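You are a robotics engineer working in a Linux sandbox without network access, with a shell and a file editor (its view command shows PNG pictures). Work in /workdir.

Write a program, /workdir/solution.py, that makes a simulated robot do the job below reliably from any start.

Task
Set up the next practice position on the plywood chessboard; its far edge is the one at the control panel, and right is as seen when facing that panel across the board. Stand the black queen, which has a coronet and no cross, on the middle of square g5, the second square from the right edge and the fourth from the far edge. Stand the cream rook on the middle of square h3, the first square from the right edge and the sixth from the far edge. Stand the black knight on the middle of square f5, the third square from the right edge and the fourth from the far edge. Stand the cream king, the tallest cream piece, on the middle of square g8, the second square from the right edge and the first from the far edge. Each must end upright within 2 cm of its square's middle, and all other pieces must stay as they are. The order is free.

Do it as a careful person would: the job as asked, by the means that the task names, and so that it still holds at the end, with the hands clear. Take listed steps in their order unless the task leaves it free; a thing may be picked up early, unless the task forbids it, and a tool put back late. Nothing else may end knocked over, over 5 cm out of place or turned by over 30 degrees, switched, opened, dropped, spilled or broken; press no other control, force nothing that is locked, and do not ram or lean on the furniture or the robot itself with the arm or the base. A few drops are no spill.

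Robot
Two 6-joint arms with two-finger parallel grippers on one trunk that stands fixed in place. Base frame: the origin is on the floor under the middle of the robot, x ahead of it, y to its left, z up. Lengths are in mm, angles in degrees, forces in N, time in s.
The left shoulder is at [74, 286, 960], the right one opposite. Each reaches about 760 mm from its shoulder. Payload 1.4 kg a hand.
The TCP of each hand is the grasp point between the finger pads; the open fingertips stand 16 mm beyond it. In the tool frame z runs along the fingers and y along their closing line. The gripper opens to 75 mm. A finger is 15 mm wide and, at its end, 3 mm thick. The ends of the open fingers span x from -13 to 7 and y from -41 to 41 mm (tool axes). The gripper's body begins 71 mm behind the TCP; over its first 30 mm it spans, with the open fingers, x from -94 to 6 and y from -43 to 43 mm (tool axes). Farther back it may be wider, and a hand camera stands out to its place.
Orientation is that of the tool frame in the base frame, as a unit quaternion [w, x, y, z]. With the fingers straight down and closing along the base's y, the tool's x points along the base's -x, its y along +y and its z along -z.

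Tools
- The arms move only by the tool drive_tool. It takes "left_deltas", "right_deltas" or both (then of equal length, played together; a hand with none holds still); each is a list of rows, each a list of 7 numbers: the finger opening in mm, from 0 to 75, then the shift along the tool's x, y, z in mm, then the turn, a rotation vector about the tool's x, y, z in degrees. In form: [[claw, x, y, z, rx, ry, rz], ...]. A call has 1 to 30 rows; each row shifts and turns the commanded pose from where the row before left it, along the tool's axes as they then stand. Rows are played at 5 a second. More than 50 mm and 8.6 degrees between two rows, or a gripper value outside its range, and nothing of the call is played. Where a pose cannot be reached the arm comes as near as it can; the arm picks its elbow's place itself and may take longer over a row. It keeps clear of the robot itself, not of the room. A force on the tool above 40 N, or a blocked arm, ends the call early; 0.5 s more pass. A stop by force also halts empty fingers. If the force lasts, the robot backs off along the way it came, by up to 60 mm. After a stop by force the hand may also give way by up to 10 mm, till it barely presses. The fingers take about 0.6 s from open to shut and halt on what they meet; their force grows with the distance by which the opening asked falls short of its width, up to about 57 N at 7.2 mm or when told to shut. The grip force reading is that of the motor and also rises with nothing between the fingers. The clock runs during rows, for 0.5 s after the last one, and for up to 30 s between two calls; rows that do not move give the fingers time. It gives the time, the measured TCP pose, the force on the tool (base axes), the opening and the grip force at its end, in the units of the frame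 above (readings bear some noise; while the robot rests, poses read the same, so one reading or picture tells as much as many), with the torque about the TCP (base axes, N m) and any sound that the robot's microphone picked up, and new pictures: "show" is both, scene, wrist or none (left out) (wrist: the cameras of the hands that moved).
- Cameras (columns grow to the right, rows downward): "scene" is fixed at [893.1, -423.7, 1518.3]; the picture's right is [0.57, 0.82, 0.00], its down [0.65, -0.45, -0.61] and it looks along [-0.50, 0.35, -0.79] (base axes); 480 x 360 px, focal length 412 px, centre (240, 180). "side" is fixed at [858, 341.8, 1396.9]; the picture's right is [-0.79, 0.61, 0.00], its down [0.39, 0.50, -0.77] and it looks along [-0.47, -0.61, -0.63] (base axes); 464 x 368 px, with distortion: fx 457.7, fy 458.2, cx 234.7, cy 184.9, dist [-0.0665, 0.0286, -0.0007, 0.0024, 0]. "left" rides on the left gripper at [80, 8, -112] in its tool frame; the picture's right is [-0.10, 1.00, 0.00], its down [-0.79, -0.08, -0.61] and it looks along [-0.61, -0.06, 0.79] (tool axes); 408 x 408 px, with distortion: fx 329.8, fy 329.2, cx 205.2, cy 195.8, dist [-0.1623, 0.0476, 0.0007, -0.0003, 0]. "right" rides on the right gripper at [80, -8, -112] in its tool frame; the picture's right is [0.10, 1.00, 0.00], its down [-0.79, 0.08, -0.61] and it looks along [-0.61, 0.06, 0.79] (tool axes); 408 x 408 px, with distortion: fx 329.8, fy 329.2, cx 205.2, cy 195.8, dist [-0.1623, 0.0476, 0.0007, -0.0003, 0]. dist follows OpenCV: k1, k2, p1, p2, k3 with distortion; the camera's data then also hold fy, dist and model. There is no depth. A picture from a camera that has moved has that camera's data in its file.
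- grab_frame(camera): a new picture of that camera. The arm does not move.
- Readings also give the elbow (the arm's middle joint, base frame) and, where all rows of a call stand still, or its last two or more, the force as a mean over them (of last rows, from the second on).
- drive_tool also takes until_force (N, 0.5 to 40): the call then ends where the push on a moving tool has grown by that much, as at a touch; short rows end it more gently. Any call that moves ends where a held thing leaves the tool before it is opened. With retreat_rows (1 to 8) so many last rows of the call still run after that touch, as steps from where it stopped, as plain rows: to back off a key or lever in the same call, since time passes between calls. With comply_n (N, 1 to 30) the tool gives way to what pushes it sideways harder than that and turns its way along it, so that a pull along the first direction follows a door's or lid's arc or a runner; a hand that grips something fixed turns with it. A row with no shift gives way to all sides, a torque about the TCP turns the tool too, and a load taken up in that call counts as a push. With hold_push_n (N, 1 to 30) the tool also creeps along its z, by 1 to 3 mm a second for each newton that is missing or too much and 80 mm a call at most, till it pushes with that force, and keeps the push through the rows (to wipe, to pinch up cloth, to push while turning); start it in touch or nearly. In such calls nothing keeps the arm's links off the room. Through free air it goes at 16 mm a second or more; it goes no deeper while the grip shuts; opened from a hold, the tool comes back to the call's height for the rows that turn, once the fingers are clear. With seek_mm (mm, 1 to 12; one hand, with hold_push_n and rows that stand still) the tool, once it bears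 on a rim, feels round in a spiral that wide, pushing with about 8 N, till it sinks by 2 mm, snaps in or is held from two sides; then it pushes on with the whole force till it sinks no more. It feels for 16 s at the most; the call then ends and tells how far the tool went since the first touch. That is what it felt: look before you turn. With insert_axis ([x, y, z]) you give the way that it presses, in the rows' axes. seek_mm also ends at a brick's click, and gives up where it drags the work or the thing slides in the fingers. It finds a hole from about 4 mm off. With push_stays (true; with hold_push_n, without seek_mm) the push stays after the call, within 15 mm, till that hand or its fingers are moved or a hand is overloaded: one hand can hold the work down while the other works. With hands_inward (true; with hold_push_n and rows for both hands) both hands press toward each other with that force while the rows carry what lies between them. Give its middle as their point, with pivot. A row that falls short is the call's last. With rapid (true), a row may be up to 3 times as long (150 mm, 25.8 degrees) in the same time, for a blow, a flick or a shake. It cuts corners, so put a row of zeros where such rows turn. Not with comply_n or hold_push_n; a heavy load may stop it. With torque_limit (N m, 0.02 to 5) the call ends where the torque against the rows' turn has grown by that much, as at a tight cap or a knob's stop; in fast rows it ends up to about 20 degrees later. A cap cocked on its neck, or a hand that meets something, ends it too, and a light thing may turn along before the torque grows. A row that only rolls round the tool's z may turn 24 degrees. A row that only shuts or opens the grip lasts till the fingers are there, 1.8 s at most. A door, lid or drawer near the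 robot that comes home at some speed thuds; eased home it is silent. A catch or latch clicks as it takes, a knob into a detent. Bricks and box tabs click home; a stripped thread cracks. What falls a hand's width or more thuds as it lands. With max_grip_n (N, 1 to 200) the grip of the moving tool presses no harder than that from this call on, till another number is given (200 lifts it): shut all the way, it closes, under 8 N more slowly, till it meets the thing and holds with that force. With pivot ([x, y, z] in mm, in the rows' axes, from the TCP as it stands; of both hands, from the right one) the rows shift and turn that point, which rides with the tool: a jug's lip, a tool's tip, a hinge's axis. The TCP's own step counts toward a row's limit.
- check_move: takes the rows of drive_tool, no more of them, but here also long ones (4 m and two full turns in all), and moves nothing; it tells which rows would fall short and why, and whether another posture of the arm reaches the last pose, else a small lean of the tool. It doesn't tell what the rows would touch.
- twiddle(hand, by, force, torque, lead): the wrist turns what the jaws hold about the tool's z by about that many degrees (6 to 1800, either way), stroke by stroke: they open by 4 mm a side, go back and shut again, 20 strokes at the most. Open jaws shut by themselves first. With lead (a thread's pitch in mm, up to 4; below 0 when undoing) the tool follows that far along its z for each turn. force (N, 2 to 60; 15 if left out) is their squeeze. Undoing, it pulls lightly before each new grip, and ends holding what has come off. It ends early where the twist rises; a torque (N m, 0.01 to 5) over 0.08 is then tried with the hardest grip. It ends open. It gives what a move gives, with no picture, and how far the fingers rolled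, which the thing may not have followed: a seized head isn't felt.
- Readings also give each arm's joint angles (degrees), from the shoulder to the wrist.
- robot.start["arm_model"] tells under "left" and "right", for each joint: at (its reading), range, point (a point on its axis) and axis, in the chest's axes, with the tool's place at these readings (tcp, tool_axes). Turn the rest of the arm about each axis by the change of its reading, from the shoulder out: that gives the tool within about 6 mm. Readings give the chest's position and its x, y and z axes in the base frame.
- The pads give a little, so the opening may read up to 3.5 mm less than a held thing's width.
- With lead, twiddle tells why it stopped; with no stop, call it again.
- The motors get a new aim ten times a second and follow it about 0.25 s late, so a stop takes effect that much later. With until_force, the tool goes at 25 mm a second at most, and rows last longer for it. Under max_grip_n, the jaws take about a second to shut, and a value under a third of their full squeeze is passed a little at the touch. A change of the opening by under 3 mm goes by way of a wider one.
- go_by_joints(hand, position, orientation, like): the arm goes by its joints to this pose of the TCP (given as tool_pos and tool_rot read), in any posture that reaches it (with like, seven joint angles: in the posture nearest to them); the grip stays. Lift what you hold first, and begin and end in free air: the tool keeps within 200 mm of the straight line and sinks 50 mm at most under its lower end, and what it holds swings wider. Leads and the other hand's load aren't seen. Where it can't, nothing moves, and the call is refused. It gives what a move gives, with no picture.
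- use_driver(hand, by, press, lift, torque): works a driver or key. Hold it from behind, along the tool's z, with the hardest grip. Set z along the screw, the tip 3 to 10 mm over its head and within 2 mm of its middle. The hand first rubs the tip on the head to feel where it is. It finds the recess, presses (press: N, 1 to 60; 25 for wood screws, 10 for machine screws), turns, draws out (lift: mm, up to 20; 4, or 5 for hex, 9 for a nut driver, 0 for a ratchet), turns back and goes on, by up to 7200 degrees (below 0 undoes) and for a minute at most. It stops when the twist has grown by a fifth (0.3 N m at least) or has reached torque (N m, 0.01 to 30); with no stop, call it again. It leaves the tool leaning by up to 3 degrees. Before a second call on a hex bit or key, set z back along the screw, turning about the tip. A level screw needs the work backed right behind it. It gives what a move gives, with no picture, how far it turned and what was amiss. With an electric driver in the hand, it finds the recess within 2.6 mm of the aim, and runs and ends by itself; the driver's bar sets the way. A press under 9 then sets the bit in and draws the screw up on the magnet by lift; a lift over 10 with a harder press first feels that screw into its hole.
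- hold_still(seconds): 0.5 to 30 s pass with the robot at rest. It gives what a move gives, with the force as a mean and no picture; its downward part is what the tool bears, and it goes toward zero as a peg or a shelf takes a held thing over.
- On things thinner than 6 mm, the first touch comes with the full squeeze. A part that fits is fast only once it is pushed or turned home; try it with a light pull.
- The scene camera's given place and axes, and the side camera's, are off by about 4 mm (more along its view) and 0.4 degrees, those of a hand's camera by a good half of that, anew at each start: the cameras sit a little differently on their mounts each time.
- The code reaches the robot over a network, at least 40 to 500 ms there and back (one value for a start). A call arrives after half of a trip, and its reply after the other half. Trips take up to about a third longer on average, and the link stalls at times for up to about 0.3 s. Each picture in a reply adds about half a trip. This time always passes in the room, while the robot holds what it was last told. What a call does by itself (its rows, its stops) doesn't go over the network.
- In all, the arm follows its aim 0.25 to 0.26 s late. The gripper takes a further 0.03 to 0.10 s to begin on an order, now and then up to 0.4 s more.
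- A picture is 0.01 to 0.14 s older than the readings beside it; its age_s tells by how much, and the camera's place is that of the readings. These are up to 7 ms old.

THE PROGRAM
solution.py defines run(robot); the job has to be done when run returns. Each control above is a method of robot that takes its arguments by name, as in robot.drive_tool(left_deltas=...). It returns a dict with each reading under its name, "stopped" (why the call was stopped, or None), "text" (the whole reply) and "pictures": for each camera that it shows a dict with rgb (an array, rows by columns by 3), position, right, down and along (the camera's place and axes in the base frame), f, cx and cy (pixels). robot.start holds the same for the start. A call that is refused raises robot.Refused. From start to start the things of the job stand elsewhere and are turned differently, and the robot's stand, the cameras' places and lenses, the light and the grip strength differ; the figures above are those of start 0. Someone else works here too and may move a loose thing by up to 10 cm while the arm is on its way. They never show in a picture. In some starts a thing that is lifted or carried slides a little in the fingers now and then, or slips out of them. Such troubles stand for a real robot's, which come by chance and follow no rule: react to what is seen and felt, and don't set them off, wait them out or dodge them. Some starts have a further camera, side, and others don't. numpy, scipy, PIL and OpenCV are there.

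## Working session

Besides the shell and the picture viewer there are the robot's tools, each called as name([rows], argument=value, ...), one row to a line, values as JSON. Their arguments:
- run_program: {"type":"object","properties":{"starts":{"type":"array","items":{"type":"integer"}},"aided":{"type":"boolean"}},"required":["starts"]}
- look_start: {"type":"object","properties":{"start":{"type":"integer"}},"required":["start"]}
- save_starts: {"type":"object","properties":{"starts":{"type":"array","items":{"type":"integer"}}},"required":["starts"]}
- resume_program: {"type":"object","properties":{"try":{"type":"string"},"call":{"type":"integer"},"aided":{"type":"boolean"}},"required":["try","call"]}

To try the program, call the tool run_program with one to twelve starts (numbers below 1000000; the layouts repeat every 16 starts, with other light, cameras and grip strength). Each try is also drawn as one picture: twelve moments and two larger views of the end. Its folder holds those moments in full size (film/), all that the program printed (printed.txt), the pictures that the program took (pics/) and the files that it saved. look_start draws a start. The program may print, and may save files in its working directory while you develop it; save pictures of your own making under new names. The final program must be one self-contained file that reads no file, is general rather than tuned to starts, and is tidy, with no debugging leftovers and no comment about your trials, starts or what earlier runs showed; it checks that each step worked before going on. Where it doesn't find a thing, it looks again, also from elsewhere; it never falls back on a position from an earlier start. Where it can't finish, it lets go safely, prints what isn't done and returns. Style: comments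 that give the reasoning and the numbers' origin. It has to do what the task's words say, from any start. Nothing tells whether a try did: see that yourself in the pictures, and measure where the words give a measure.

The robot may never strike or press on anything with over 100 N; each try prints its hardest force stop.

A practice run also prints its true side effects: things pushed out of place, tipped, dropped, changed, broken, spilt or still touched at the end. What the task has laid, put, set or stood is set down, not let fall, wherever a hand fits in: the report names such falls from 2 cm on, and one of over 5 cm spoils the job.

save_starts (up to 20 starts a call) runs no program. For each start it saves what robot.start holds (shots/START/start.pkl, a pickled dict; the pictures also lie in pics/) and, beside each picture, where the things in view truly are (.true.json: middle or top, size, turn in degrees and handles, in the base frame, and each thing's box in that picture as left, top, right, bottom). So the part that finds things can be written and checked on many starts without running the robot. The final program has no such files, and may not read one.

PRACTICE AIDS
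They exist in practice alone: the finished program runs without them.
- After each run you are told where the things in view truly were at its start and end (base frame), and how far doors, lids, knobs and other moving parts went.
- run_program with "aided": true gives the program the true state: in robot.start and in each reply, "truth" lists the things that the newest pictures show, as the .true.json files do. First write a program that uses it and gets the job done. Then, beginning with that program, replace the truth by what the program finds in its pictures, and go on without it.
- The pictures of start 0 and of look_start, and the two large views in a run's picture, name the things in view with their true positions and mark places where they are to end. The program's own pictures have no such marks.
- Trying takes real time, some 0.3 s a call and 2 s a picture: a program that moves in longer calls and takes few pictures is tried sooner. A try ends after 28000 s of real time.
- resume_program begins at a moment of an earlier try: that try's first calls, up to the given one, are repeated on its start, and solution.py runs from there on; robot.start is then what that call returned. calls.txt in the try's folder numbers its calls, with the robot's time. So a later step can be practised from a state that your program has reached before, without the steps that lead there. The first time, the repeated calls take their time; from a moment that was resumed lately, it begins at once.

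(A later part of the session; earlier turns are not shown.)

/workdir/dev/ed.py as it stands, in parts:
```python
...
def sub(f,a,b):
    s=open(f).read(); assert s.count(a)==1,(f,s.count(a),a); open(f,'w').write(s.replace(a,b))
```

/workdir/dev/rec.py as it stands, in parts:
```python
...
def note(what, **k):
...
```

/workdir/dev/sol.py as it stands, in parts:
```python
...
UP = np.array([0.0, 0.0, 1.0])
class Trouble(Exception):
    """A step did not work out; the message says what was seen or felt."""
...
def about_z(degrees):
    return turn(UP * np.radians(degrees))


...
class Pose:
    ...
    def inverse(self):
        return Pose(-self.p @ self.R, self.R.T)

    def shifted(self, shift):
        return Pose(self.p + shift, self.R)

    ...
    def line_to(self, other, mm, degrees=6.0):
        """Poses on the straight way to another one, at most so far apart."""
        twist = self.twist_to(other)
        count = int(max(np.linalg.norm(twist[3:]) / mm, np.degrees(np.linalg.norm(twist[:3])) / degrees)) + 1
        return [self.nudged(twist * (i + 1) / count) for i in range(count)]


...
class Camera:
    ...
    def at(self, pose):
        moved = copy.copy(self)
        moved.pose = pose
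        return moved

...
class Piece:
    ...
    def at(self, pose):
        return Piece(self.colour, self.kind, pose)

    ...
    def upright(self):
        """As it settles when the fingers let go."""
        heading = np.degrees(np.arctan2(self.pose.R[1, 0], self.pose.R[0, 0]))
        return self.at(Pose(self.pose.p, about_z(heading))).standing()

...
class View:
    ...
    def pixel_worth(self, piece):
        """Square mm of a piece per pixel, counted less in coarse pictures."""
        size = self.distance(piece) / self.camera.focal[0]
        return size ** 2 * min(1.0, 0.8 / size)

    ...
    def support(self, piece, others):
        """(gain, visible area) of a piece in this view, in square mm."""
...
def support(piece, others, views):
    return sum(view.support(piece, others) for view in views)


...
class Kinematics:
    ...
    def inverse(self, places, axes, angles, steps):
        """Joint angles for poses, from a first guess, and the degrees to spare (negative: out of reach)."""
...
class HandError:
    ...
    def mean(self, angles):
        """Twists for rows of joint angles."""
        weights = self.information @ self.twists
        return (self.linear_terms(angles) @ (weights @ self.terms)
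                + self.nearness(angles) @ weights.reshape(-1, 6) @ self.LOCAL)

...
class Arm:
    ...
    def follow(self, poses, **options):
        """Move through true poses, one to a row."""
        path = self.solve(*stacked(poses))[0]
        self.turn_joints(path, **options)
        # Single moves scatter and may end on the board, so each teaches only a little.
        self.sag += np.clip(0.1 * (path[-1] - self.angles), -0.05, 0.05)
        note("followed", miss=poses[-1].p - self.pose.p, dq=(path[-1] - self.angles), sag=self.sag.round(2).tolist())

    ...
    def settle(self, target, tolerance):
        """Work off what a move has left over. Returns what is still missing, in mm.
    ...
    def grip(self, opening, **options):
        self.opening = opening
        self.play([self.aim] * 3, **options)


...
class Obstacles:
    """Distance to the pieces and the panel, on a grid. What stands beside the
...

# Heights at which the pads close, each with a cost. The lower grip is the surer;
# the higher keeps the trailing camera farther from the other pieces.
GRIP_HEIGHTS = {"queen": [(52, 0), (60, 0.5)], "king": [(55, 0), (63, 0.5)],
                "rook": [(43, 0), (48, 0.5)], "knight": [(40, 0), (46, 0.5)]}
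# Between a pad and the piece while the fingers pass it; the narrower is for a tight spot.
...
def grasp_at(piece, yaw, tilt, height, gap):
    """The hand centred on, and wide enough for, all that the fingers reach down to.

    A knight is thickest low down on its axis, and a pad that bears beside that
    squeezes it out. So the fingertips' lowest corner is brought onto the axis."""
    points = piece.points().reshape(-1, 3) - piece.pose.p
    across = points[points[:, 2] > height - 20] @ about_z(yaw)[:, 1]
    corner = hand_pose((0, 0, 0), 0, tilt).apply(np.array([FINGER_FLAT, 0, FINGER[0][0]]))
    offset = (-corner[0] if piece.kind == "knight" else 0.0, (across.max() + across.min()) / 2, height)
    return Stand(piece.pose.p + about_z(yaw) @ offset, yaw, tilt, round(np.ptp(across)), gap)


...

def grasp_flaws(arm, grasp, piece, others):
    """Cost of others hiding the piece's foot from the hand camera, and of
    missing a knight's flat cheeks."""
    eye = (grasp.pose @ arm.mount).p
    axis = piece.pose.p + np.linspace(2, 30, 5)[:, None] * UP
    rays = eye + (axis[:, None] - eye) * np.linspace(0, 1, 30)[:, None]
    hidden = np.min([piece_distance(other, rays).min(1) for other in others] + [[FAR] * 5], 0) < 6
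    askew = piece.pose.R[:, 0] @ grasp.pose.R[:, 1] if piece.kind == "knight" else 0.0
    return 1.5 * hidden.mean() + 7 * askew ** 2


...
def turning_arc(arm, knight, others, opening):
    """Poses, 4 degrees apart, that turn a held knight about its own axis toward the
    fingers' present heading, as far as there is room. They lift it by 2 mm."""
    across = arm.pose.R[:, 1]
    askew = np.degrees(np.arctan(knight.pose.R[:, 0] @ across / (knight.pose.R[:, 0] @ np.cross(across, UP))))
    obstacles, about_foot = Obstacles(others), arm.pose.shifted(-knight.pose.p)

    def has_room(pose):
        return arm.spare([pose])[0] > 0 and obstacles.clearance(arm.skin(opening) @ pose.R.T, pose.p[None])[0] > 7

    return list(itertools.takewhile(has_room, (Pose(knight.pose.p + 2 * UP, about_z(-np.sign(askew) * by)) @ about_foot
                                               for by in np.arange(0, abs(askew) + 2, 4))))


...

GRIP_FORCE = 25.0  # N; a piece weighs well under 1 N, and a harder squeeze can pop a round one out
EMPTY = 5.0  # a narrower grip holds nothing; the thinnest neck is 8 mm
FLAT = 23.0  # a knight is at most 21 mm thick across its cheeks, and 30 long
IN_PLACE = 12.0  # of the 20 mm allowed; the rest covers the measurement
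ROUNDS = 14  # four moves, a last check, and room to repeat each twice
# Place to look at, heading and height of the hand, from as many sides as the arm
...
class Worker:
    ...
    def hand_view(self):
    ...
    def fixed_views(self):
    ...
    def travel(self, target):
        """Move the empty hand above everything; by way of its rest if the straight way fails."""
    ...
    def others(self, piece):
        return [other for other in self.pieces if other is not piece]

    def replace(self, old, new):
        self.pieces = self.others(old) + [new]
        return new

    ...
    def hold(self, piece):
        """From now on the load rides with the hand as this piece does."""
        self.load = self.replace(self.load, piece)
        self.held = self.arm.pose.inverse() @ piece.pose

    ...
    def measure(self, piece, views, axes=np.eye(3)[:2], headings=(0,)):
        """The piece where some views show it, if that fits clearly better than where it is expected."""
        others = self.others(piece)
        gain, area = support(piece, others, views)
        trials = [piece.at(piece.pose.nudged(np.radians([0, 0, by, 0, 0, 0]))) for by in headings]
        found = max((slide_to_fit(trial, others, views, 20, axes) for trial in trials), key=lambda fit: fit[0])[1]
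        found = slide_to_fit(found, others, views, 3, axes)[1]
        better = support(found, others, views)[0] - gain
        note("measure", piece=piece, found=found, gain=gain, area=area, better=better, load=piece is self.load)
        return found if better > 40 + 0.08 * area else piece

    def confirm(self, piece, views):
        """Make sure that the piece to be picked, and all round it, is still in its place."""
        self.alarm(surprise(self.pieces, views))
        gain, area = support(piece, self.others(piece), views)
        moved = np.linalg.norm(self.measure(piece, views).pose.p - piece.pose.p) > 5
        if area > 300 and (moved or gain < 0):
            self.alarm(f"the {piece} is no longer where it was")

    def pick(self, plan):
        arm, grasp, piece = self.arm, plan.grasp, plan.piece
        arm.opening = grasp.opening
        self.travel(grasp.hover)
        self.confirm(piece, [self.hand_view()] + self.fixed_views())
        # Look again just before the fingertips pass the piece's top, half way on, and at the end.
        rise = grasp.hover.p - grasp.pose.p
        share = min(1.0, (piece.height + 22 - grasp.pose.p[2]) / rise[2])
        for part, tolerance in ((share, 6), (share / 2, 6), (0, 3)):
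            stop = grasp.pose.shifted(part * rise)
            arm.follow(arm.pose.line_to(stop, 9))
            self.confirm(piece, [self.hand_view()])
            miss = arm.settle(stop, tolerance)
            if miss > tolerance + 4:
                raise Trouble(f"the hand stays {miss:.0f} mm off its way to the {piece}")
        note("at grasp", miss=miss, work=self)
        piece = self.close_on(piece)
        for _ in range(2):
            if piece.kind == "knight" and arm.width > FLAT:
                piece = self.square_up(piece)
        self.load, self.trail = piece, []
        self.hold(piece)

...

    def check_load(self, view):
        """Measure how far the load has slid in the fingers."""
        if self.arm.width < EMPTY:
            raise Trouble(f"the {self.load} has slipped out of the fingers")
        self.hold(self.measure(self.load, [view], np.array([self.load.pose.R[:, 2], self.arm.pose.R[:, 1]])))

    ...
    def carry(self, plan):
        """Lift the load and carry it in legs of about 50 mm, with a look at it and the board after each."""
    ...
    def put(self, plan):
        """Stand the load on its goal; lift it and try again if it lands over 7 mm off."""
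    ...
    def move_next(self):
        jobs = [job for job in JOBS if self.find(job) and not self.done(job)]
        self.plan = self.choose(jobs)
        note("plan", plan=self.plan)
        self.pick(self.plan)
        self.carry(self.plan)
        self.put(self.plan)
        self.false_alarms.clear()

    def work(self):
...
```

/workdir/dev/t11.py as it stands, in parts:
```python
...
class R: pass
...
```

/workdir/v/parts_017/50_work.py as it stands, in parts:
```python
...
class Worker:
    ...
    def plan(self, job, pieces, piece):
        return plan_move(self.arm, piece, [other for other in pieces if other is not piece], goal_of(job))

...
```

```bash
cd /workdir; cat dev/t25.py dev/build.py dev/ed.py dev/rec.py dev/sm.py; ls runs | wc -l; du -sh runs
```

```text
import sys,glob,re,numpy as np
np.set_printoptions(precision=1,suppress=True)
rows=[]
for d in sorted(sum([glob.glob('/workdir/runs/'+a+'*') for a in sys.argv[1:]],[])):
    for l in open(d+'/trace.txt'):
        m=re.search(r'(held|confirm) (\w+ \w+) \[([^\]]*)\] shift \[([^\]]*)\] g (\S+) a (\S+) b (\S+) TRUE \[([^\]]*)\] z(\S+) tilt (\S+)',l)
        if m:
            p=np.array(m[3].split(),float); s=np.array(m[4].split(),float); t=np.r_[np.array(m[8].split(),float),float(m[9])]
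            rows.append((m[1],m[2],float(m[7]),float(m[6]),np.linalg.norm(p-t),np.linalg.norm(p+s-t),p[2]-t[2],(p+s-t)[2],d[-11:],l[:7]))
for mode in('held','confirm'):
  for lo,hi in((-9,.02),(.02,.04),(.04,.06),(.06,.08),(.08,.1),(.1,.13),(.13,.2),(.2,9)):
    R=[r for r in rows if r[0]==mode and r[3]>100 and lo<=r[2]/r[3]<hi]
    if R:
        a=np.array([r[4:8] for r in R]); print(mode,lo,hi,len(R),'before',a[:,0].mean().round(1),a[:,0].max().round(1),'after',a[:,1].mean().round(1),a[:,1].max().round(1),'z',a[:,2].mean().round(1),a[:,3].mean().round(1),'worse>2:',(a[:,1]>a[:,0]+2).sum(),'better>2:',(a[:,1]<a[:,0]-2).sum(), {k:sum(r[1]==k for r in R) for k in set(r[1] for r in R)})
print()
for r in rows:
    if r[0]=='held' and (r[5]>7 or r[4]>7): print(r[8],r[9],r[1],'b',r[2],'a',r[3],'ACC' if r[2]>40+.08*r[3] else '   ','err %.1f -> %.1f  z %.1f -> %.1f'%r[4:8])
import glob,sys
src=''.join(open(f).read().rstrip('\n')+'\n\n\n' for f in sorted(glob.glob('/workdir/parts/*.py'))).rstrip('\n')+'\n'
open('/workdir/dev/sol.py','w').write(src)
if len(sys.argv)>1:
    extra=''.join('\n\n'+open(f).read() for f in sys.argv[1:] if f!='final')
    open('/workdir/solution.py','w').write(src+extra)
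H,P,A,L,W=['/workdir/parts/'+x for x in ('10_head.py','20_pieces.py','30_hand.py','40_plan.py','50_work.py')]
def sub(f,a,b):
    s=open(f).read(); assert s.count(a)==1,(f,s.count(a),a); open(f,'w').write(s.replace(a,b))
import pickle, time, traceback
np.set_printoptions(precision=1, suppress=True, linewidth=200)
LOG = []; TRACE = []; STATE = {}
def tr(*a):
    TRACE.append('%6.1f ' % STATE.get('t', 0) + ' '.join(str(x) for x in a))
def true_of(piece):
    T = STATE.get('truth') or []
    name = ('white ' if piece.colour == 'cream' else 'black ') + piece.kind
    t = [t for t in T if t['name'] == name]
    if not t or 'o' not in STATE: return ''
    t = min(t, key=lambda t: np.linalg.norm(np.array(t['centre']) - STATE['o'] - piece.middle))
    return 'TRUE %s z%s tilt %s yaw %s' % ((np.array(t['centre']) - STATE['o'])[:2], t['foot_top_z'][0] - STATE['o'][2], t['tilt'], t['yaw'])
def note(what, **k):
    if what == 'locate':
        tr('locate %.0f' % k['score'], np.degrees(k['twist'][:3]), k['twist'][3:])
    elif what == 'swing':
        if k['by'] > 2: tr('swing', k['by'])
    elif what == 'play':
        a = k['arm']; tr('  play ->', a.pose.p, 'el', a.angles[2], 'lag', a.aim - a.angles, 'w', a.width, 'gf', a.reply[a.hand + '_grip_force'], 'F', a.reply[a.hand + '_ft_force'], a.reply['stopped'] or '', a.reply.get('sound') or '')
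    elif what == 'view':
        v = k['view']; w = k['work']
        LOG.append(dict(t=STATE.get('t'), rgb=v.camera.rgb, cam={n: getattr(v.camera, n) for n in ('focal', 'centre', 'dist')}, pose=(v.camera.pose.p, v.camera.pose.R), valid=np.packbits(v.valid), truth=STATE.get('truth'), width=w.arm.width,
                        name=k['name'], load=[i for i, p in enumerate(w.pieces) if p is w.load], hand=(w.arm.pose.p, w.arm.pose.R), mount=(w.arm.mount.p, w.arm.mount.R), pieces=[(p.colour, p.kind, p.pose.p, p.pose.R) for p in w.pieces]))
        tr('view #%d' % (len(LOG) - 1))
    elif what == 'map':
        w = k['work']; tr('map', len(w.pieces), 'views', len(w.views))
        for job in JOBS:
            for p in w.pieces:
                if (p.colour, p.kind) == job[:2]: tr('    ', p, p.pose.p, '%.0f' % np.degrees(turn_vector(p.pose.R))[2], support(p, w.others(p), w.views), 'margin %.0f' % (likeness(p, w.others(p), w.views) - max(likeness(Piece(p.colour, n, p.pose), w.others(p), w.views) for n in PROFILES if n != p.kind)), true_of(p))
    elif what == 'measure':
        tr('held' if k['load'] else 'confirm', k['piece'], k['piece'].pose.p, 'shift', k['found'].pose.p - k['piece'].pose.p, 'g %.0f a %.0f b %.0f' % (k['gain'], k['area'], k['better']), true_of(k['piece']))
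    elif what == 'plan':
        pl = k['plan']; g = pl.grasp
        tr('PLAN', pl.piece, pl.piece.pose.p, 'cost %.1f' % pl.cost, *(['tilt', g.tilt, 'h', g.pose.p[2], 'yaw', g.yaw, '->', pl.stand.yaw, 'open', g.opening, 'clear %.0f %.0f' % (g.clearance, pl.stand.clearance), 'n', len(pl.path), 'lift %.0f' % (max(q.p[2] for q in pl.path) - g.pose.p[2])] if g else []))
    else:
        tr(what, *['%s=%s' % (n, v) for n, v in k.items() if n != 'work'])
class Spy:
    def __init__(s, robot): s.r = robot; s.Refused = robot.Refused; s.start = robot.start; s.see(robot.start)
    def see(s, o):
        STATE['t'] = o.get('t', STATE.get('t', 0))
        if o.get('truth'):
            STATE['truth'] = o['truth']
            g = [t for t in o['truth'] if t['name'] == 'square g five']
            if g and 'o' not in STATE: STATE['o'] = np.array(g[0]['top']) + (135, 27, 0)
        return o
    def __getattr__(s, n): return lambda **k: s.see(getattr(s.r, n)(**k))
_run = run
def run(robot):
    t0 = time.process_time()
    try: _run(Spy(robot))
    except Exception:
        tr(traceback.format_exc()); print(traceback.format_exc()[-600:])
    tr('cpu', time.process_time() - t0)
    open('trace.txt', 'w').write('\n'.join(TRACE) + '\n')
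    pickle.dump((STATE.get('o'), LOG), open('log.pkl', 'wb'))
import sys,pickle,re,glob,numpy as np
for d in sorted(sum([glob.glob('/workdir/runs/'+a+'*') for a in sys.argv[1:]],[])):
    T=open(d+'/trace.txt').read().splitlines(); o,L=pickle.load(open(d+'/log.pkl','rb'))
    print('==',d.split('/')[-1],'views',len(L),set(e['name'] for e in L),T[-1])
    # truth jumps of pieces not in the hand
    last={}
    for i,e in enumerate(L):
        for t in e['truth'] or []:
            if t['name'] in('black queen','white king','white rook','black knight'):
                first=[u for u in e['truth'] if u['name']==t['name']][0]
                if t is not first: continue
                c=np.array(t['centre'])-o; n=t['name']
                load=[e['pieces'][k][:2] for k in e['load']]
                if n in last and np.linalg.norm(c-last[n][0])>6 and not load and not last[n][1]:
                    print('   MOVED',n,last[n][0][:2],'->',c[:2],'tilt',t['tilt'],'t',last[n][2],e['t'],'view',i,'hand',last[n][3].round(),e['hand'][0].round())
                last[n]=(c,load,e['t'],e['hand'][0])
    miss=np.array([[float(x) for x in re.search(r'miss=\[([^\]]*)\]',l).group(1).split()] for l in T if 'followed' in l])
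    print('   follow miss mean',miss[10:].mean(0).round(1),'sd',miss[10:].std(0).round(1),'max',abs(miss[10:]).max(0),'sag',[l for l in T if 'followed' in l][-1].split('sag=')[1])
    print('   grasp miss',[round(float(l.split('=')[1]),1) for l in T if 'at grasp' in l],'widths',[re.search(r' w (\S+)',T[i-1]).group(1) for i,l in enumerate(T) if 'gripped' in l],'lifts',[re.search(r' z(\S+) tilt',l).group(1)[:-2] for l in T if ' held ' in l and 'TRUE' in l])
    for l in T:
        if 'TROUBLE' in l or 'NEWS' in l or ('windows' in l and 'found=[]' not in l) or 'Error' in l: print('  ',l[:230])
        if 'PLAN' in l: print('  ',re.sub(' +',' ',l)[:150])
65
5.5G	runs
```

```bash
cd /workdir; cp -r parts v/parts_024; cat > /tmp/e1.py <<'EOF'
import sys; sys.path.insert(0,'/workdir/dev')
from ed import *
sub(W,'''GRIP_FORCE = 25.0  # N; a piece weighs well under 1 N, and a harder squeeze can pop a round one out
EMPTY = 5.0  # a narrower grip holds nothing; the thinnest neck is 8 mm
FLAT = 23.0  # a knight is at most 21 mm thick across its cheeks, and 30 long
''','''# In N. A piece weighs well under 1 N, and a hard squeeze on a taper can pop it out.
TOUCH_FORCE = 3.0
GRIP_FORCES = {"queen": 25.0, "king": 25.0, "rook": 25.0, "knight": 15.0}
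EMPTY = 5.0  # a narrower grip holds nothing; the thinnest neck is 8 mm
CHEEKS = (12.0, 18.5)  # grip widths across a knight's head; its muzzle is thinner, and its length is 30 mm
''')
sub(W,'ROUNDS = 14  # four moves, a last check, and room to repeat each twice','ROUNDS = 16  # four moves, turning the knight, a last check, and room to repeat each twice')
s=open(W).read()
a=s.index('    def pick(self, plan):'); b=s.index('    def check_load(self, view):')
s=s[:a]+'''    def approach(self, plan):
        """Bring the open fingers down round the piece."""
        arm, grasp, piece = self.arm, plan.grasp, plan.piece
        arm.opening = grasp.opening
        self.travel(grasp.hover)
        self.confirm(piece, [self.hand_view()] + self.fixed_views())
        # Look again just before the fingertips pass the piece's top, half way on, and at the end.
        rise = grasp.hover.p - grasp.pose.p
        share = min(1.0, (piece.height + 22 - grasp.pose.p[2]) / rise[2])
        for part, tolerance in ((share, 6), (share / 2, 6), (0, 3)):
            stop = grasp.pose.shifted(part * rise)
            arm.follow(arm.pose.line_to(stop, 9))
            self.confirm(piece, [self.hand_view()])
            miss = arm.settle(stop, tolerance)
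            if miss > tolerance + 4:
                raise Trouble(f"the hand stays {miss:.0f} mm off its way to the {piece}")
        note("at grasp", miss=miss, work=self)

    def close_on(self, piece, force):
        """Shut the fingers on a piece. Returns it as it then stands between them."""
        self.arm.grip(0, max_grip_n=force)
        note("gripped", work=self)
        if self.arm.width < EMPTY:
            raise Trouble(f"the fingers closed beside the {piece}")
        headings = range(-90, 90, 15) if piece.kind == "knight" else (0,)
        return self.replace(piece, self.measure(piece, [self.hand_view()], headings=headings))

    def pick(self, plan):
        """Take hold of the piece. Returns False if it first had to be turned and was let go again."""
        arm = self.arm
        # A light touch lets the piece turn and centre itself without springing out.
        piece = self.close_on(plan.piece, TOUCH_FORCE)
        if piece.kind == "knight" and (abs(askew(plan.piece, arm.pose)) > 30 or not CHEEKS[0] < arm.width < CHEEKS[1]):
            self.square_up(piece, plan.grasp)
            return False
        piece = self.close_on(piece, GRIP_FORCES[piece.kind])
        if np.linalg.norm(((piece.pose.p - arm.pose.p) - (plan.piece.pose.p - plan.grasp.pose.p))[:2]) > 11:
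            raise Trouble(f"the {piece} has squeezed out of the middle of the fingers")
        self.load, self.trail = piece, []
        self.hold(piece)
        return True

    def square_up(self, knight, grasp):
        """Leave a knight standing so that the next grip meets its cheeks squarely.

        The touch turns it, but also pushes it toward the pads' edge, where a firm grip
        would shoot it out. If the touch has caught it by its corners, the hand turns it."""
        arm = self.arm
        arc = turning_arc(arm, knight, self.others(knight), grasp.opening) if arm.width > CHEEKS[1] - 1 else []
        note("arc", n=len(arc))
        if arc:
            held = arm.pose.inverse() @ knight.pose
            arm.follow(arc)
            self.replace(knight, knight.at(arm.pose @ held).upright())
        arm.grip(grasp.opening)
        arm.follow(arc[::-1] + grasp.pose.line_to(grasp.hover, 10))

'''+s[b:]
open(W,'w').write(s)
sub(W,'''        self.pick(self.plan)
        self.carry(self.plan)
        self.put(self.plan)
        self.false_alarms.clear()
''','''        self.approach(self.plan)
        if self.pick(self.plan):
            self.carry(self.plan)
            self.put(self.plan)
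        self.false_alarms.clear()
''')
sub(L,'''"knight": [(40, 0), (46, 0.5)]}''','''"knight": [(50, 0), (55, 0.5)]}''')
sub(L,'''# Heights at which the pads close, each with a cost. The lower grip is the surer;
# the higher keeps the trailing camera farther from the other pieces.
''','''# Heights at which the pads close, each with a cost. The lower grip is the surer;
# the higher keeps the trailing camera farther from the other pieces. The knight is
# held by its flat head; the fingertips, 16 mm lower, stay above its tapering neck.
''')
sub(L,'''def grasp_flaws(arm, grasp, piece, others):''','''def askew(knight, hand):
    """Degrees, from -90 to 90, by which a knight is turned from lying along the pads."""
    length, across = knight.pose.R[:, 0], hand.R[:, 1]
    return (np.degrees(np.arctan2(length @ across, length @ np.cross(across, UP))) + 90) % 180 - 90


def grasp_flaws(arm, grasp, piece, others):''')
sub(L,'''    askew = piece.pose.R[:, 0] @ grasp.pose.R[:, 1] if piece.kind == "knight" else 0.0
    return 1.5 * hidden.mean() + 7 * askew ** 2
''','''    crosswise = np.sin(np.radians(askew(piece, grasp.pose))) if piece.kind == "knight" else 0.0
    return 1.5 * hidden.mean() + 7 * crosswise ** 2
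''')
sub(L,'''    across = arm.pose.R[:, 1]
    askew = np.degrees(np.arctan(knight.pose.R[:, 0] @ across / (knight.pose.R[:, 0] @ np.cross(across, UP))))
    obstacles, about_foot = Obstacles(others), arm.pose.shifted(-knight.pose.p)
''','''    obstacles, about_foot, angle = Obstacles(others), arm.pose.shifted(-knight.pose.p), askew(knight, arm.pose)
''')
sub(L,'''about_z(-np.sign(askew) * by)) @ about_foot
                                               for by in np.arange(0, abs(askew) + 2, 4))))''','''about_z(-np.sign(angle) * by)) @ about_foot
                                               for by in np.arange(0, abs(angle) + 2, 4))))''')
sub(L,'''    A knight is thickest low down on its axis, and a pad that bears beside that
    squeezes it out. So the fingertips' lowest corner is brought onto the axis."""''','''    A knight is thickest on its axis, and a pad that bears beside that squeezes
    it out. So the fingertips' lowest corner is brought onto the axis."""''')
sub(W,'''        better = support(found, others, views)[0] - gain
''','''        # Compared pixel for pixel, since a farther place would make each count for more.
        better = sum(view.support(found, others)[0] * view.pixel_worth(piece) / view.pixel_worth(found) for view in views) - gain
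''')
EOF
python3 /tmp/e1.py && python3 dev/build.py dev/rec.py && python3 -c "import solution" && cat dev/t11.py | head -40
```

```text
import sys,time,pickle; sys.path.insert(0,'/workdir/dev')
import sol,cam
from t4 import *
sol.note=lambda *a,**k:None
class R: pass
base=[Piece(p.colour,p.kind,p.pose) for p in pickle.load(open('v/views.pkl','rb'))[1][3]]
def layout(i):
    st=pickle.load(open(f'shots/{i}/start.pkl','rb')); T=cam.truth(i); o=cam.board_centre(T); r=R(); r.start=st
    ps=[p for p in base if not any((p.colour,p.kind)==j[:2] for j in JOBS)]; tg={}
    for colour,kind,name,a,b in JOBS:
        t=[t for t in T if t['name']==('white ' if colour=='cream' else 'black ')+kind][0]
        tg[kind]=(Piece(colour,kind,Pose(np.r_[t['centre'][:2]-o[:2],0],about_z(t['yaw']))),np.array([MIDDLES[a-1],MIDDLES[b-1],0]))
    return Arm(r,'right',Pose(o),st),ps,tg
def show(pl,t0):
    p=pl.piece
    if not pl.grasp: print('  ',p,'NO WAY','t %.1f'%(time.time()-t0)); return
    g=pl.grasp; print('  ',p,p.pose.p[:2].round(),'cost %.1f'%pl.cost,'tilt',g.tilt,'h',g.pose.p[2],'yaw',g.yaw,'->',pl.stand.yaw,'open',g.opening,'clear %.0f %.0f'%(g.clearance,pl.stand.clearance),'n',len(pl.path),'lift %.0f'%(max(q.p[2] for q in pl.path)-g.pose.p[2]),'t %.1f'%(time.time()-t0),flush=True)
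if __name__=='__main__':
  for i in map(int,sys.argv[1:]):
    arm,ps,tg=layout(i); print(i)
    for order in (['queen','knight','rook','king'],['knight','queen']):
        cur={k:v[0] for k,v in tg.items()}
        for k in order:
            t0=time.time(); pl=plan_move(arm,cur[k],ps+[v for kk,v in cur.items() if kk!=k],tg[k][1],10); show(pl,t0)
            cur[k]=cur[k].at(Pose(tg[k][1],about_z(pl.stand.yaw-pl.grasp.yaw)@cur[k].pose.R if pl.grasp else None))
```

run_program(starts=[28,44,12,0,2,10,26,32], aided=true)

```text
start 28: the program ran to its end; ended at 536 s after 419 calls; force stops 0; side effects: none; picture: runs/025_start28/film.png
truly, at the start (base frame, mm): black queen middle [713.0, -165.0, 829.0], turned -90.0 degrees; square g five top [615.0, -177.0, 791.0], turned 180.0 degrees; white rook middle [561.0, -334.0, 818.0], turned 97.0 degrees; square h three top [561.0, -69.0, 791.0], turned 180.0 degrees; black knight middle [617.0, -52.0, 820.0], turned 125.0 degrees; square f five top [669.0, -177.0, 791.0], turned 180.0 degrees; white king middle [721.0, -343.0, 834.0], turned -172.0 degrees; square g eight top [615.0, -339.0, 791.0], turned 180.0 degrees; ring pull middle [425.0, -348.0, 869.0], turned to -0.0 degrees (shut 0.0, open 80.0); open soda can middle [422.0, -340.0, 810.0], turned -156.0 degrees; white knight middle [561.0, 41.0, 820.0], turned 142.0 degrees; black pawn middle [563.0, -15.0, 813.0], turned -130.0 degrees; white pawn middle [616.0, -288.0, 813.0], turned -50.0 degrees; black pawn middle [618.0, -128.0, 813.0], turned 180.0 degrees; scrap of masking tape middle [506.0, -495.0, 797.0], turned 180.0 degrees; board power switch middle [612.0, -480.0, 972.0], turned to 11.0 degrees (shut -11.0,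 open 11.0)
truly, at the end (base frame, mm): black queen middle [616.0, -175.0, 829.0], turned -68.0 degrees; square g five top [615.0, -177.0, 791.0], turned 180.0 degrees; white rook middle [562.0, -69.0, 818.0], turned 131.0 degrees; square h three top [561.0, -69.0, 791.0], turned 180.0 degrees; black knight middle [672.0, -178.0, 820.0], turned 0.0 degrees; square f five top [669.0, -177.0, 791.0], turned 180.0 degrees; white king middle [616.0, -337.0, 834.0], turned 137.0 degrees; square g eight top [615.0, -339.0, 791.0], turned 180.0 degrees; ring pull middle [425.0, -348.0, 869.0], turned to -0.0 degrees (shut 0.0, open 80.0); black pawn middle [618.0, -128.0, 813.0], turned 180.0 degrees; white pawn middle [616.0, -288.0, 813.0], turned -50.0 degrees; open soda can middle [422.0, -340.0, 810.0], turned -156.0 degrees; black pawn middle [563.0, -15.0, 813.0], turned -130.0 degrees; white pawn middle [667.0, -124.0, 813.0], turned 20.0 degrees; white pawn middle [670.0, -283.0, 813.0], turned -170.0 degrees; white bishop middle [669.0, -341.0, 824.0], turned 70.0 degrees
truly, parts that move: ring pull turns from 0 (shut) to 80 (open) degrees: -0 at the start, -0 to -0 on the way, -0 at the end; board power switch turns from -11 (shut) to 11 (open) degrees: 11 at the start, 11 to 11 on the way, 11 at the end; mode dial turns from 0 (shut) to 110 (open) degrees: 0 at the start, 0 to 0 on the way, 0 at the end; piece button slides from 0 (shut) to 3 (open) mm: -0 at the start, -0 to -0 on the way, -0 at the end
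Trouble: the move was cut short: stopped in row 7 (right hand): the held thing left the tool; the commanded pose is now the measured one
Trouble: the cream rook is no longer where it was
The black queen stands on g5, 3 mm from its middle.
The black knight stands on f5, 2 mm from its middle.
The cream rook stands on h3, 1 mm from its middle.
The cream king stands on g8, 2 mm from its middle.

start 44: the program ran to its end; ended at 480 s after 377 calls; force stops 0; side effects: none; picture: runs/025_start44/film.png
truly, at the start (base frame, mm): black queen middle [713.0, -165.0, 829.0], turned -90.0 degrees; square g five top [615.0, -177.0, 791.0], turned -180.0 degrees; white rook middle [561.0, -334.0, 818.0], turned 98.0 degrees; square h three top [561.0, -69.0, 791.0], turned -180.0 degrees; black knight middle [617.0, -51.0, 820.0], turned 125.0 degrees; square f five top [669.0, -177.0, 791.0], turned -180.0 degrees; white king middle [721.0, -343.0, 834.0], turned -172.0 degrees; square g eight top [615.0, -339.0, 791.0], turned -180.0 degrees; ring pull middle [425.0, -348.0, 869.0], turned to -0.0 degrees (shut 0.0, open 80.0); open soda can middle [422.0, -340.0, 810.0], turned -156.0 degrees; scrap of masking tape middle [506.0, -494.0, 797.0], turned -180.0 degrees; board power switch middle [612.0, -480.0, 972.0], turned to 11.0 degrees (shut -11.0, open 11.0); white pawn middle [616.0, -288.0, 813.0], turned -50.0 degrees; white knight middle [561.0, 41.0, 820.0], turned 142.0 degrees; black pawn middle [618.0, -128.0, 813.0], turned -180.0 degrees; white pawn middle [670.0, -283.0, 813.0], turned -170.0 degrees
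truly, at the end (base frame, mm): black queen middle [614.0, -175.0, 829.0], turned -71.0 degrees; square g five top [615.0, -177.0, 791.0], turned -180.0 degrees; white rook middle [563.0, -68.0, 818.0], turned 104.0 degrees; square h three top [561.0, -69.0, 791.0], turned -180.0 degrees; black knight middle [671.0, -176.0, 820.0], turned 4.0 degrees; square f five top [669.0, -177.0, 791.0], turned -180.0 degrees; white king middle [617.0, -337.0, 834.0], turned 138.0 degrees; square g eight top [615.0, -339.0, 791.0], turned -180.0 degrees; ring pull middle [425.0, -348.0, 869.0], turned to -0.0 degrees (shut 0.0, open 80.0); black pawn middle [618.0, -128.0, 813.0], turned -180.0 degrees; white pawn middle [616.0, -288.0, 813.0], turned -50.0 degrees; open soda can middle [422.0, -340.0, 810.0], turned -156.0 degrees; black pawn middle [563.0, -15.0, 813.0], turned -130.0 degrees; white pawn middle [667.0, -123.0, 813.0], turned 20.0 degrees; white pawn middle [670.0, -283.0, 813.0], turned -170.0 degrees; white bishop middle [669.0, -341.0, 824.0], turned 70.0 degrees
truly, parts that move: ring pull turns from 0 (shut) to 80 (open) degrees: -0 at the start, -0 to -0 on the way, -0 at the end; board power switch turns from -11 (shut) to 11 (open) degrees: 11 at the start, 11 to 11 on the way, 11 at the end; mode dial turns from 0 (shut) to 110 (open) degrees: 0 at the start, 0 to 0 on the way, 0 at the end; piece button slides from 0 (shut) to 3 (open) mm: -0 at the start, -0 to -0 on the way, -0 at the end; scan button slides from 0 (shut) to 3 (open) mm: -0 at the start, -0 to -0 on the way, -0 at the end
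Trouble: the cream rook is no longer where it was
The black queen stands on g5, 2 mm from its middle.
The black knight stands on f5, 2 mm from its middle.
The cream rook stands on h3, 3 mm from its middle.
The cream king stands on g8, 3 mm from its middle.

start 12: the program ran to its end; ended at 453 s after 342 calls; force stops 0; side effects: none; picture: runs/025_start12/film.png
truly, at the start (base frame, mm): black queen middle [713.0, -165.0, 829.0], turned -90.0 degrees; square g five top [615.0, -177.0, 791.0], turned 180.0 degrees; white rook middle [561.0, -334.0, 818.0], turned 97.0 degrees; square h three top [561.0, -69.0, 791.0], turned 180.0 degrees; black knight middle [617.0, -52.0, 820.0], turned 125.0 degrees; square f five top [669.0, -177.0, 791.0], turned 180.0 degrees; white king middle [721.0, -343.0, 834.0], turned -172.0 degrees; square g eight top [615.0, -339.0, 791.0], turned 180.0 degrees; ring pull middle [425.0, -348.0, 869.0], turned to -0.0 degrees (shut 0.0, open 80.0); open soda can middle [422.0, -340.0, 810.0], turned -156.0 degrees; white knight middle [561.0, 41.0, 820.0], turned 142.0 degrees; black pawn middle [563.0, -15.0, 813.0], turned -130.0 degrees; scrap of masking tape middle [506.0, -495.0, 797.0], turned 180.0 degrees; white pawn middle [616.0, -288.0, 813.0], turned -50.0 degrees; board power switch middle [612.0, -480.0, 972.0], turned to 11.0 degrees (shut -11.0, open 11.0); black pawn middle [618.0, -128.0, 813.0], turned 180.0 degrees
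truly, at the end (base frame, mm): black queen middle [617.0, -176.0, 829.0], turned -59.0 degrees; square g five top [615.0, -177.0, 791.0], turned 180.0 degrees; white rook middle [560.0, -69.0, 818.0], turned 108.0 degrees; square h three top [561.0, -69.0, 791.0], turned 180.0 degrees; black knight middle [672.0, -173.0, 820.0], turned 10.0 degrees; square f five top [669.0, -177.0, 791.0], turned 180.0 degrees; white king middle [618.0, -336.0, 834.0], turned 138.0 degrees; square g eight top [615.0, -339.0, 791.0], turned 180.0 degrees; ring pull middle [425.0, -348.0, 869.0], turned to -0.0 degrees (shut 0.0, open 80.0); black pawn middle [618.0, -128.0, 813.0], turned 180.0 degrees; white pawn middle [616.0, -288.0, 813.0], turned -50.0 degrees; open soda can middle [422.0, -340.0, 810.0], turned -156.0 degrees; black pawn middle [563.0, -15.0, 813.0], turned -130.0 degrees; white pawn middle [667.0, -124.0, 813.0], turned 20.0 degrees; white pawn middle [670.0, -283.0, 813.0], turned -170.0 degrees; white knight middle [561.0, 41.0, 820.0], turned 142.0 degrees
truly, parts that move: ring pull turns from 0 (shut) to 80 (open) degrees: -0 at the start, -0 to -0 on the way, -0 at the end; board power switch turns from -11 (shut) to 11 (open) degrees: 11 at the start, 11 to 11 on the way, 11 at the end; mode dial turns from 0 (shut) to 110 (open) degrees: 0 at the start, 0 to 0 on the way, 0 at the end; piece button slides from 0 (shut) to 3 (open) mm: -0 at the start, -0 to -0 on the way, -0 at the end; scan button slides from 0 (shut) to 3 (open) mm: -0 at the start, -0 to -0 on the way, -0 at the end
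The black queen stands on g5, 3 mm from its middle.
The black knight stands on f5, 5 mm from its middle.
The cream rook stands on h3, 1 mm from its middle.
The cream king stands on g8, 4 mm from its middle.

start 0: the program ran to its end; ended at 524 s after 380 calls; force stops 0; side effects: none; picture: runs/025_start0/film.png
truly, at the start (base frame, mm): black queen middle [699.0, -145.0, 829.0], turned 60.0 degrees; square g five top [615.0, -127.0, 791.0], turned 180.0 degrees; white rook middle [585.0, -301.0, 818.0], turned -38.0 degrees; square h three top [561.0, -19.0, 791.0], turned 180.0 degrees; black knight middle [638.0, -22.0, 820.0], turned 132.0 degrees; square f five top [669.0, -127.0, 791.0], turned 180.0 degrees; white king middle [720.0, -287.0, 834.0], turned 76.0 degrees; square g eight top [615.0, -289.0, 791.0], turned 180.0 degrees; ring pull middle [425.0, -298.0, 869.0], turned to -0.0 degrees (shut 0.0, open 80.0); open soda can middle [422.0, -290.0, 810.0], turned -156.0 degrees; scrap of masking tape middle [506.0, -445.0, 797.0], turned 180.0 degrees; white knight middle [561.0, 91.0, 820.0], turned 142.0 degrees; black pawn middle [563.0, 35.0, 813.0], turned -130.0 degrees; board power switch middle [612.0, -430.0, 972.0], turned to 11.0 degrees (shut -11.0, open 11.0); white pawn middle [616.0, -238.0, 813.0], turned -50.0 degrees; black pawn middle [618.0, -78.0, 813.0], turned 180.0 degrees
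truly, at the end (base frame, mm): black queen middle [617.0, -128.0, 829.0], turned 90.0 degrees; square g five top [615.0, -127.0, 791.0], turned 180.0 degrees; white rook middle [562.0, -20.0, 818.0], turned -50.0 degrees; square h three top [561.0, -19.0, 791.0], turned 180.0 degrees; black knight middle [667.0, -127.0, 820.0], turned 176.0 degrees; square f five top [669.0, -127.0, 791.0], turned 180.0 degrees; white king middle [615.0, -289.0, 834.0], turned 56.0 degrees; square g eight top [615.0, -289.0, 791.0], turned 180.0 degrees; ring pull middle [425.0, -298.0, 869.0], turned to -0.0 degrees (shut 0.0, open 80.0); black pawn middle [618.0, -78.0, 813.0], turned 180.0 degrees; white pawn middle [616.0, -238.0, 813.0], turned -50.0 degrees; open soda can middle [422.0, -290.0, 810.0], turned -156.0 degrees; white pawn middle [667.0, -74.0, 813.0], turned 20.0 degrees; black pawn middle [563.0, 35.0, 813.0], turned -130.0 degrees; white pawn middle [670.0, -233.0, 813.0], turned -170.0 degrees; white bishop middle [669.0, -291.0, 824.0], turned 70.0 degrees
truly, parts that move: ring pull turns from 0 (shut) to 80 (open) degrees: -0 at the start, -0 to -0 on the way, -0 at the end; board power switch turns from -11 (shut) to 11 (open) degrees: 11 at the start, 11 to 11 on the way, 11 at the end; mode dial turns from 0 (shut) to 110 (open) degrees: 0 at the start, 0 to 0 on the way, 0 at the end; piece button slides from 0 (shut) to 3 (open) mm: -0 at the start, -0 to -0 on the way, -0 at the end
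Trouble: the cream rook is no longer where it was
The black queen stands on g5, 3 mm from its middle.
The black knight stands on f5, 1 mm from its middle.
The cream rook stands on h3, 2 mm from its middle.
The cream king stands on g8, 0 mm from its middle.

start 2: the program ran to its end; ended at 502 s after 389 calls; force stops 0; side effects: none; picture: runs/025_start2/film.png
truly, at the start (base frame, mm): black queen middle [720.0, -172.0, 829.0], turned 171.0 degrees; square g five top [615.0, -177.0, 791.0], turned 180.0 degrees; white rook middle [560.0, -330.0, 818.0], turned -68.0 degrees; square h three top [561.0, -69.0, 791.0], turned 180.0 degrees; black knight middle [623.0, -43.0, 820.0], turned 134.0 degrees; square f five top [669.0, -177.0, 791.0], turned 180.0 degrees; white king middle [720.0, -318.0, 834.0], turned -93.0 degrees; square g eight top [615.0, -339.0, 791.0], turned 180.0 degrees; ring pull middle [425.0, -348.0, 869.0], turned to -0.0 degrees (shut 0.0, open 80.0); open soda can middle [422.0, -340.0, 810.0], turned -156.0 degrees; white knight middle [561.0, 41.0, 820.0], turned 142.0 degrees; black pawn middle [563.0, -15.0, 813.0], turned -130.0 degrees; board power switch middle [612.0, -480.0, 972.0], turned to 11.0 degrees (shut -11.0, open 11.0); white pawn middle [616.0, -288.0, 813.0], turned -50.0 degrees; scrap of masking tape middle [506.0, -495.0, 797.0], turned 180.0 degrees; black pawn middle [618.0, -128.0, 813.0], turned 180.0 degrees
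truly, at the end (base frame, mm): black queen middle [615.0, -177.0, 829.0], turned -159.0 degrees; square g five top [615.0, -177.0, 791.0], turned 180.0 degrees; white rook middle [562.0, -69.0, 818.0], turned -59.0 degrees; square h three top [561.0, -69.0, 791.0], turned 180.0 degrees; black knight middle [664.0, -175.0, 820.0], turned 179.0 degrees; square f five top [669.0, -177.0, 791.0], turned 180.0 degrees; white king middle [615.0, -339.0, 834.0], turned -134.0 degrees; square g eight top [615.0, -339.0, 791.0], turned 180.0 degrees; ring pull middle [425.0, -348.0, 869.0], turned to -0.0 degrees (shut 0.0, open 80.0); black pawn middle [618.0, -128.0, 813.0], turned 180.0 degrees; white pawn middle [616.0, -288.0, 813.0], turned -50.0 degrees; open soda can middle [422.0, -340.0, 810.0], turned -156.0 degrees; white pawn middle [667.0, -124.0, 813.0], turned 20.0 degrees; black pawn middle [563.0, -15.0, 813.0], turned -130.0 degrees; white pawn middle [670.0, -283.0, 813.0], turned -170.0 degrees; white bishop middle [669.0, -341.0, 824.0], turned 70.0 degrees
truly, parts that move: ring pull turns from 0 (shut) to 80 (open) degrees: -0 at the start, -0 to -0 on the way, -0 at the end; board power switch turns from -11 (shut) to 11 (open) degrees: 11 at the start, 11 to 11 on the way, 11 at the end; mode dial turns from 0 (shut) to 110 (open) degrees: 0 at the start, 0 to 0 on the way, 0 at the end; scan button slides from 0 (shut) to 3 (open) mm: -0 at the start, -0 to -0 on the way, -0 at the end; piece button slides from 0 (shut) to 3 (open) mm: -0 at the start, -0 to -0 on the way, -0 at the end
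The black queen stands on g5, 1 mm from its middle.
The black knight stands on f5, 5 mm from its middle.
The cream rook stands on h3, 2 mm from its middle.
The cream king stands on g8, 0 mm from its middle.

start 10: the program ran to its end; ended at 436 s after 347 calls; force stops 0; side effects: none; picture: runs/025_start10/film.png
truly, at the start (base frame, mm): black queen middle [731.0, -156.0, 829.0], turned -55.0 degrees; square g five top [615.0, -177.0, 791.0], turned 180.0 degrees; white rook middle [578.0, -338.0, 818.0], turned -162.0 degrees; square h three top [561.0, -69.0, 791.0], turned 180.0 degrees; black knight middle [632.0, -74.0, 820.0], turned 104.0 degrees; square f five top [669.0, -177.0, 791.0], turned 180.0 degrees; white king middle [721.0, -343.0, 834.0], turned -172.0 degrees; square g eight top [615.0, -339.0, 791.0], turned 180.0 degrees; ring pull middle [425.0, -348.0, 869.0], turned to -0.0 degrees (shut 0.0, open 80.0); open soda can middle [422.0, -340.0, 810.0], turned -156.0 degrees; white knight middle [561.0, 41.0, 820.0], turned 142.0 degrees; black pawn middle [563.0, -15.0, 813.0], turned -130.0 degrees; white pawn middle [616.0, -288.0, 813.0], turned -50.0 degrees; scrap of masking tape middle [506.0, -495.0, 797.0], turned 180.0 degrees; board power switch middle [612.0, -480.0, 972.0], turned to 11.0 degrees (shut -11.0, open 11.0); black pawn middle [618.0, -128.0, 813.0], turned 180.0 degrees
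truly, at the end (base frame, mm): black queen middle [616.0, -176.0, 829.0], turned -25.0 degrees; square g five top [615.0, -177.0, 791.0], turned 180.0 degrees; white rook middle [562.0, -68.0, 818.0], turned -152.0 degrees; square h three top [561.0, -69.0, 791.0], turned 180.0 degrees; black knight middle [672.0, -173.0, 820.0], turned 7.0 degrees; square f five top [669.0, -177.0, 791.0], turned 180.0 degrees; white king middle [618.0, -336.0, 834.0], turned 138.0 degrees; square g eight top [615.0, -339.0, 791.0], turned 180.0 degrees; ring pull middle [425.0, -348.0, 869.0], turned to -0.0 degrees (shut 0.0, open 80.0); black pawn middle [618.0, -128.0, 813.0], turned 180.0 degrees; white pawn middle [616.0, -288.0, 813.0], turned -50.0 degrees; open soda can middle [422.0, -340.0, 810.0], turned -156.0 degrees; black pawn middle [563.0, -15.0, 813.0], turned -130.0 degrees; white pawn middle [667.0, -124.0, 813.0], turned 20.0 degrees; white pawn middle [670.0, -283.0, 813.0], turned -170.0 degrees; white knight middle [561.0, 41.0, 820.0], turned 142.0 degrees
truly, parts that move: ring pull turns from 0 (shut) to 80 (open) degrees: -0 at the start, -0 to -0 on the way, -0 at the end; board power switch turns from -11 (shut) to 11 (open) degrees: 11 at the start, 11 to 11 on the way, 11 at the end; mode dial turns from 0 (shut) to 110 (open) degrees: 0 at the start, 0 to 0 on the way, 0 at the end; piece button slides from 0 (shut) to 3 (open) mm: -0 at the start, -0 to -0 on the way, -0 at the end; scan button slides from 0 (shut) to 3 (open) mm: -0 at the start, -0 to -0 on the way, -0 at the end
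The black queen stands on g5, 2 mm from its middle.
The black knight stands on f5, 5 mm from its middle.
The cream rook stands on h3, 1 mm from its middle.
The cream king stands on g8, 4 mm from its middle.

start 26: the program ran to its end; ended at 499 s after 352 calls; force stops 0; side effects: none; picture: runs/025_start26/film.png
truly, at the start (base frame, mm): black queen middle [731.0, -156.0, 829.0], turned -55.0 degrees; square g five top [615.0, -177.0, 791.0], turned 180.0 degrees; white rook middle [578.0, -338.0, 818.0], turned -162.0 degrees; square h three top [561.0, -69.0, 791.0], turned 180.0 degrees; black knight middle [632.0, -74.0, 820.0], turned 104.0 degrees; square f five top [669.0, -177.0, 791.0], turned 180.0 degrees; white king middle [721.0, -343.0, 834.0], turned -172.0 degrees; square g eight top [615.0, -339.0, 791.0], turned 180.0 degrees; ring pull middle [425.0, -348.0, 869.0], turned to -0.0 degrees (shut 0.0, open 80.0); open soda can middle [422.0, -340.0, 810.0], turned -156.0 degrees; white knight middle [561.0, 41.0, 820.0], turned 142.0 degrees; black pawn middle [563.0, -15.0, 813.0], turned -130.0 degrees; white pawn middle [616.0, -288.0, 813.0], turned -50.0 degrees; scrap of masking tape middle [506.0, -495.0, 797.0], turned 180.0 degrees; black pawn middle [618.0, -128.0, 813.0], turned 180.0 degrees; board power switch middle [612.0, -480.0, 972.0], turned to 11.0 degrees (shut -11.0, open 11.0)
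truly, at the end (base frame, mm): black queen middle [617.0, -180.0, 829.0], turned -25.0 degrees; square g five top [615.0, -177.0, 791.0], turned 180.0 degrees; white rook middle [560.0, -68.0, 818.0], turned -163.0 degrees; square h three top [561.0, -69.0, 791.0], turned 180.0 degrees; black knight middle [672.0, -176.0, 820.0], turned 9.0 degrees; square f five top [669.0, -177.0, 791.0], turned 180.0 degrees; white king middle [618.0, -337.0, 834.0], turned 138.0 degrees; square g eight top [615.0, -339.0, 791.0], turned 180.0 degrees; ring pull middle [425.0, -348.0, 869.0], turned to -0.0 degrees (shut 0.0, open 80.0); black pawn middle [618.0, -128.0, 813.0], turned 180.0 degrees; white pawn middle [616.0, -288.0, 813.0], turned -50.0 degrees; open soda can middle [422.0, -340.0, 810.0], turned -156.0 degrees; white pawn middle [667.0, -124.0, 813.0], turned 20.0 degrees; black pawn middle [563.0, -15.0, 813.0], turned -130.0 degrees; white pawn middle [670.0, -283.0, 813.0], turned -170.0 degrees; white bishop middle [669.0, -341.0, 824.0], turned 70.0 degrees
truly, parts that move: ring pull turns from 0 (shut) to 80 (open) degrees: -0 at the start, -0 to -0 on the way, -0 at the end; board power switch turns from -11 (shut) to 11 (open) degrees: 11 at the start, 11 to 11 on the way, 11 at the end; mode dial turns from 0 (shut) to 110 (open) degrees: 0 at the start, 0 to 0 on the way, 0 at the end; scan button slides from 0 (shut) to 3 (open) mm: -0 at the start, -0 to -0 on the way, -0 at the end; piece button slides from 0 (shut) to 3 (open) mm: -0 at the start, -0 to -0 on the way, -0 at the end
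The black queen stands on g5, 3 mm from its middle.
The black knight stands on f5, 2 mm from its middle.
The cream rook stands on h3, 1 mm from its middle.
The cream king stands on g8, 4 mm from its middle.

start 32: the program ran to its end; ended at 464 s after 363 calls; force stops 0; side effects: none; picture: runs/025_start32/film.png
truly, at the start (base frame, mm): black queen middle [699.0, -145.0, 829.0], turned 60.0 degrees; square g five top [615.0, -127.0, 791.0], turned 180.0 degrees; white rook middle [585.0, -301.0, 818.0], turned -38.0 degrees; square h three top [561.0, -19.0, 791.0], turned 180.0 degrees; black knight middle [638.0, -22.0, 820.0], turned 132.0 degrees; square f five top [669.0, -127.0, 791.0], turned 180.0 degrees; white king middle [720.0, -287.0, 834.0], turned 76.0 degrees; square g eight top [615.0, -289.0, 791.0], turned 180.0 degrees; ring pull middle [425.0, -298.0, 869.0], turned to -0.0 degrees (shut 0.0, open 80.0); open soda can middle [422.0, -290.0, 810.0], turned -156.0 degrees; white knight middle [561.0, 91.0, 820.0], turned 142.0 degrees; black pawn middle [563.0, 35.0, 813.0], turned -130.0 degrees; white pawn middle [616.0, -238.0, 813.0], turned -50.0 degrees; scrap of masking tape middle [506.0, -445.0, 797.0], turned 180.0 degrees; black pawn middle [618.0, -78.0, 813.0], turned 180.0 degrees; board power switch middle [612.0, -430.0, 972.0], turned to 11.0 degrees (shut -11.0, open 11.0)
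truly, at the end (base frame, mm): black queen middle [613.0, -124.0, 829.0], turned 90.0 degrees; square g five top [615.0, -127.0, 791.0], turned 180.0 degrees; white rook middle [560.0, -18.0, 818.0], turned 81.0 degrees; square h three top [561.0, -19.0, 791.0], turned 180.0 degrees; black knight middle [665.0, -125.0, 820.0], turned 177.0 degrees; square f five top [669.0, -127.0, 791.0], turned 180.0 degrees; white king middle [614.0, -289.0, 834.0], turned 59.0 degrees; square g eight top [615.0, -289.0, 791.0], turned 180.0 degrees; ring pull middle [425.0, -298.0, 869.0], turned to -0.0 degrees (shut 0.0, open 80.0); black pawn middle [618.0, -78.0, 813.0], turned 180.0 degrees; white pawn middle [616.0, -238.0, 813.0], turned -50.0 degrees; open soda can middle [422.0, -290.0, 810.0], turned -156.0 degrees; white pawn middle [667.0, -74.0, 813.0], turned 20.0 degrees; black pawn middle [563.0, 35.0, 813.0], turned -130.0 degrees; white pawn middle [670.0, -233.0, 813.0], turned -170.0 degrees; white bishop middle [669.0, -291.0, 824.0], turned 70.0 degrees
truly, parts that move: ring pull turns from 0 (shut) to 80 (open) degrees: -0 at the start, -0 to -0 on the way, -0 at the end; board power switch turns from -11 (shut) to 11 (open) degrees: 11 at the start, 11 to 11 on the way, 11 at the end; mode dial turns from 0 (shut) to 110 (open) degrees: 0 at the start, 0 to 0 on the way, 0 at the end; piece button slides from 0 (shut) to 3 (open) mm: -0 at the start, -0 to -0 on the way, -0 at the end; scan button slides from 0 (shut) to 3 (open) mm: -0 at the start, -0 to -0 on the way, -0 at the end
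The black queen stands on g5, 5 mm from its middle.
The black knight stands on f5, 3 mm from its middle.
The cream rook stands on h3, 1 mm from its middle.
The cream king stands on g8, 1 mm from its middle.
```

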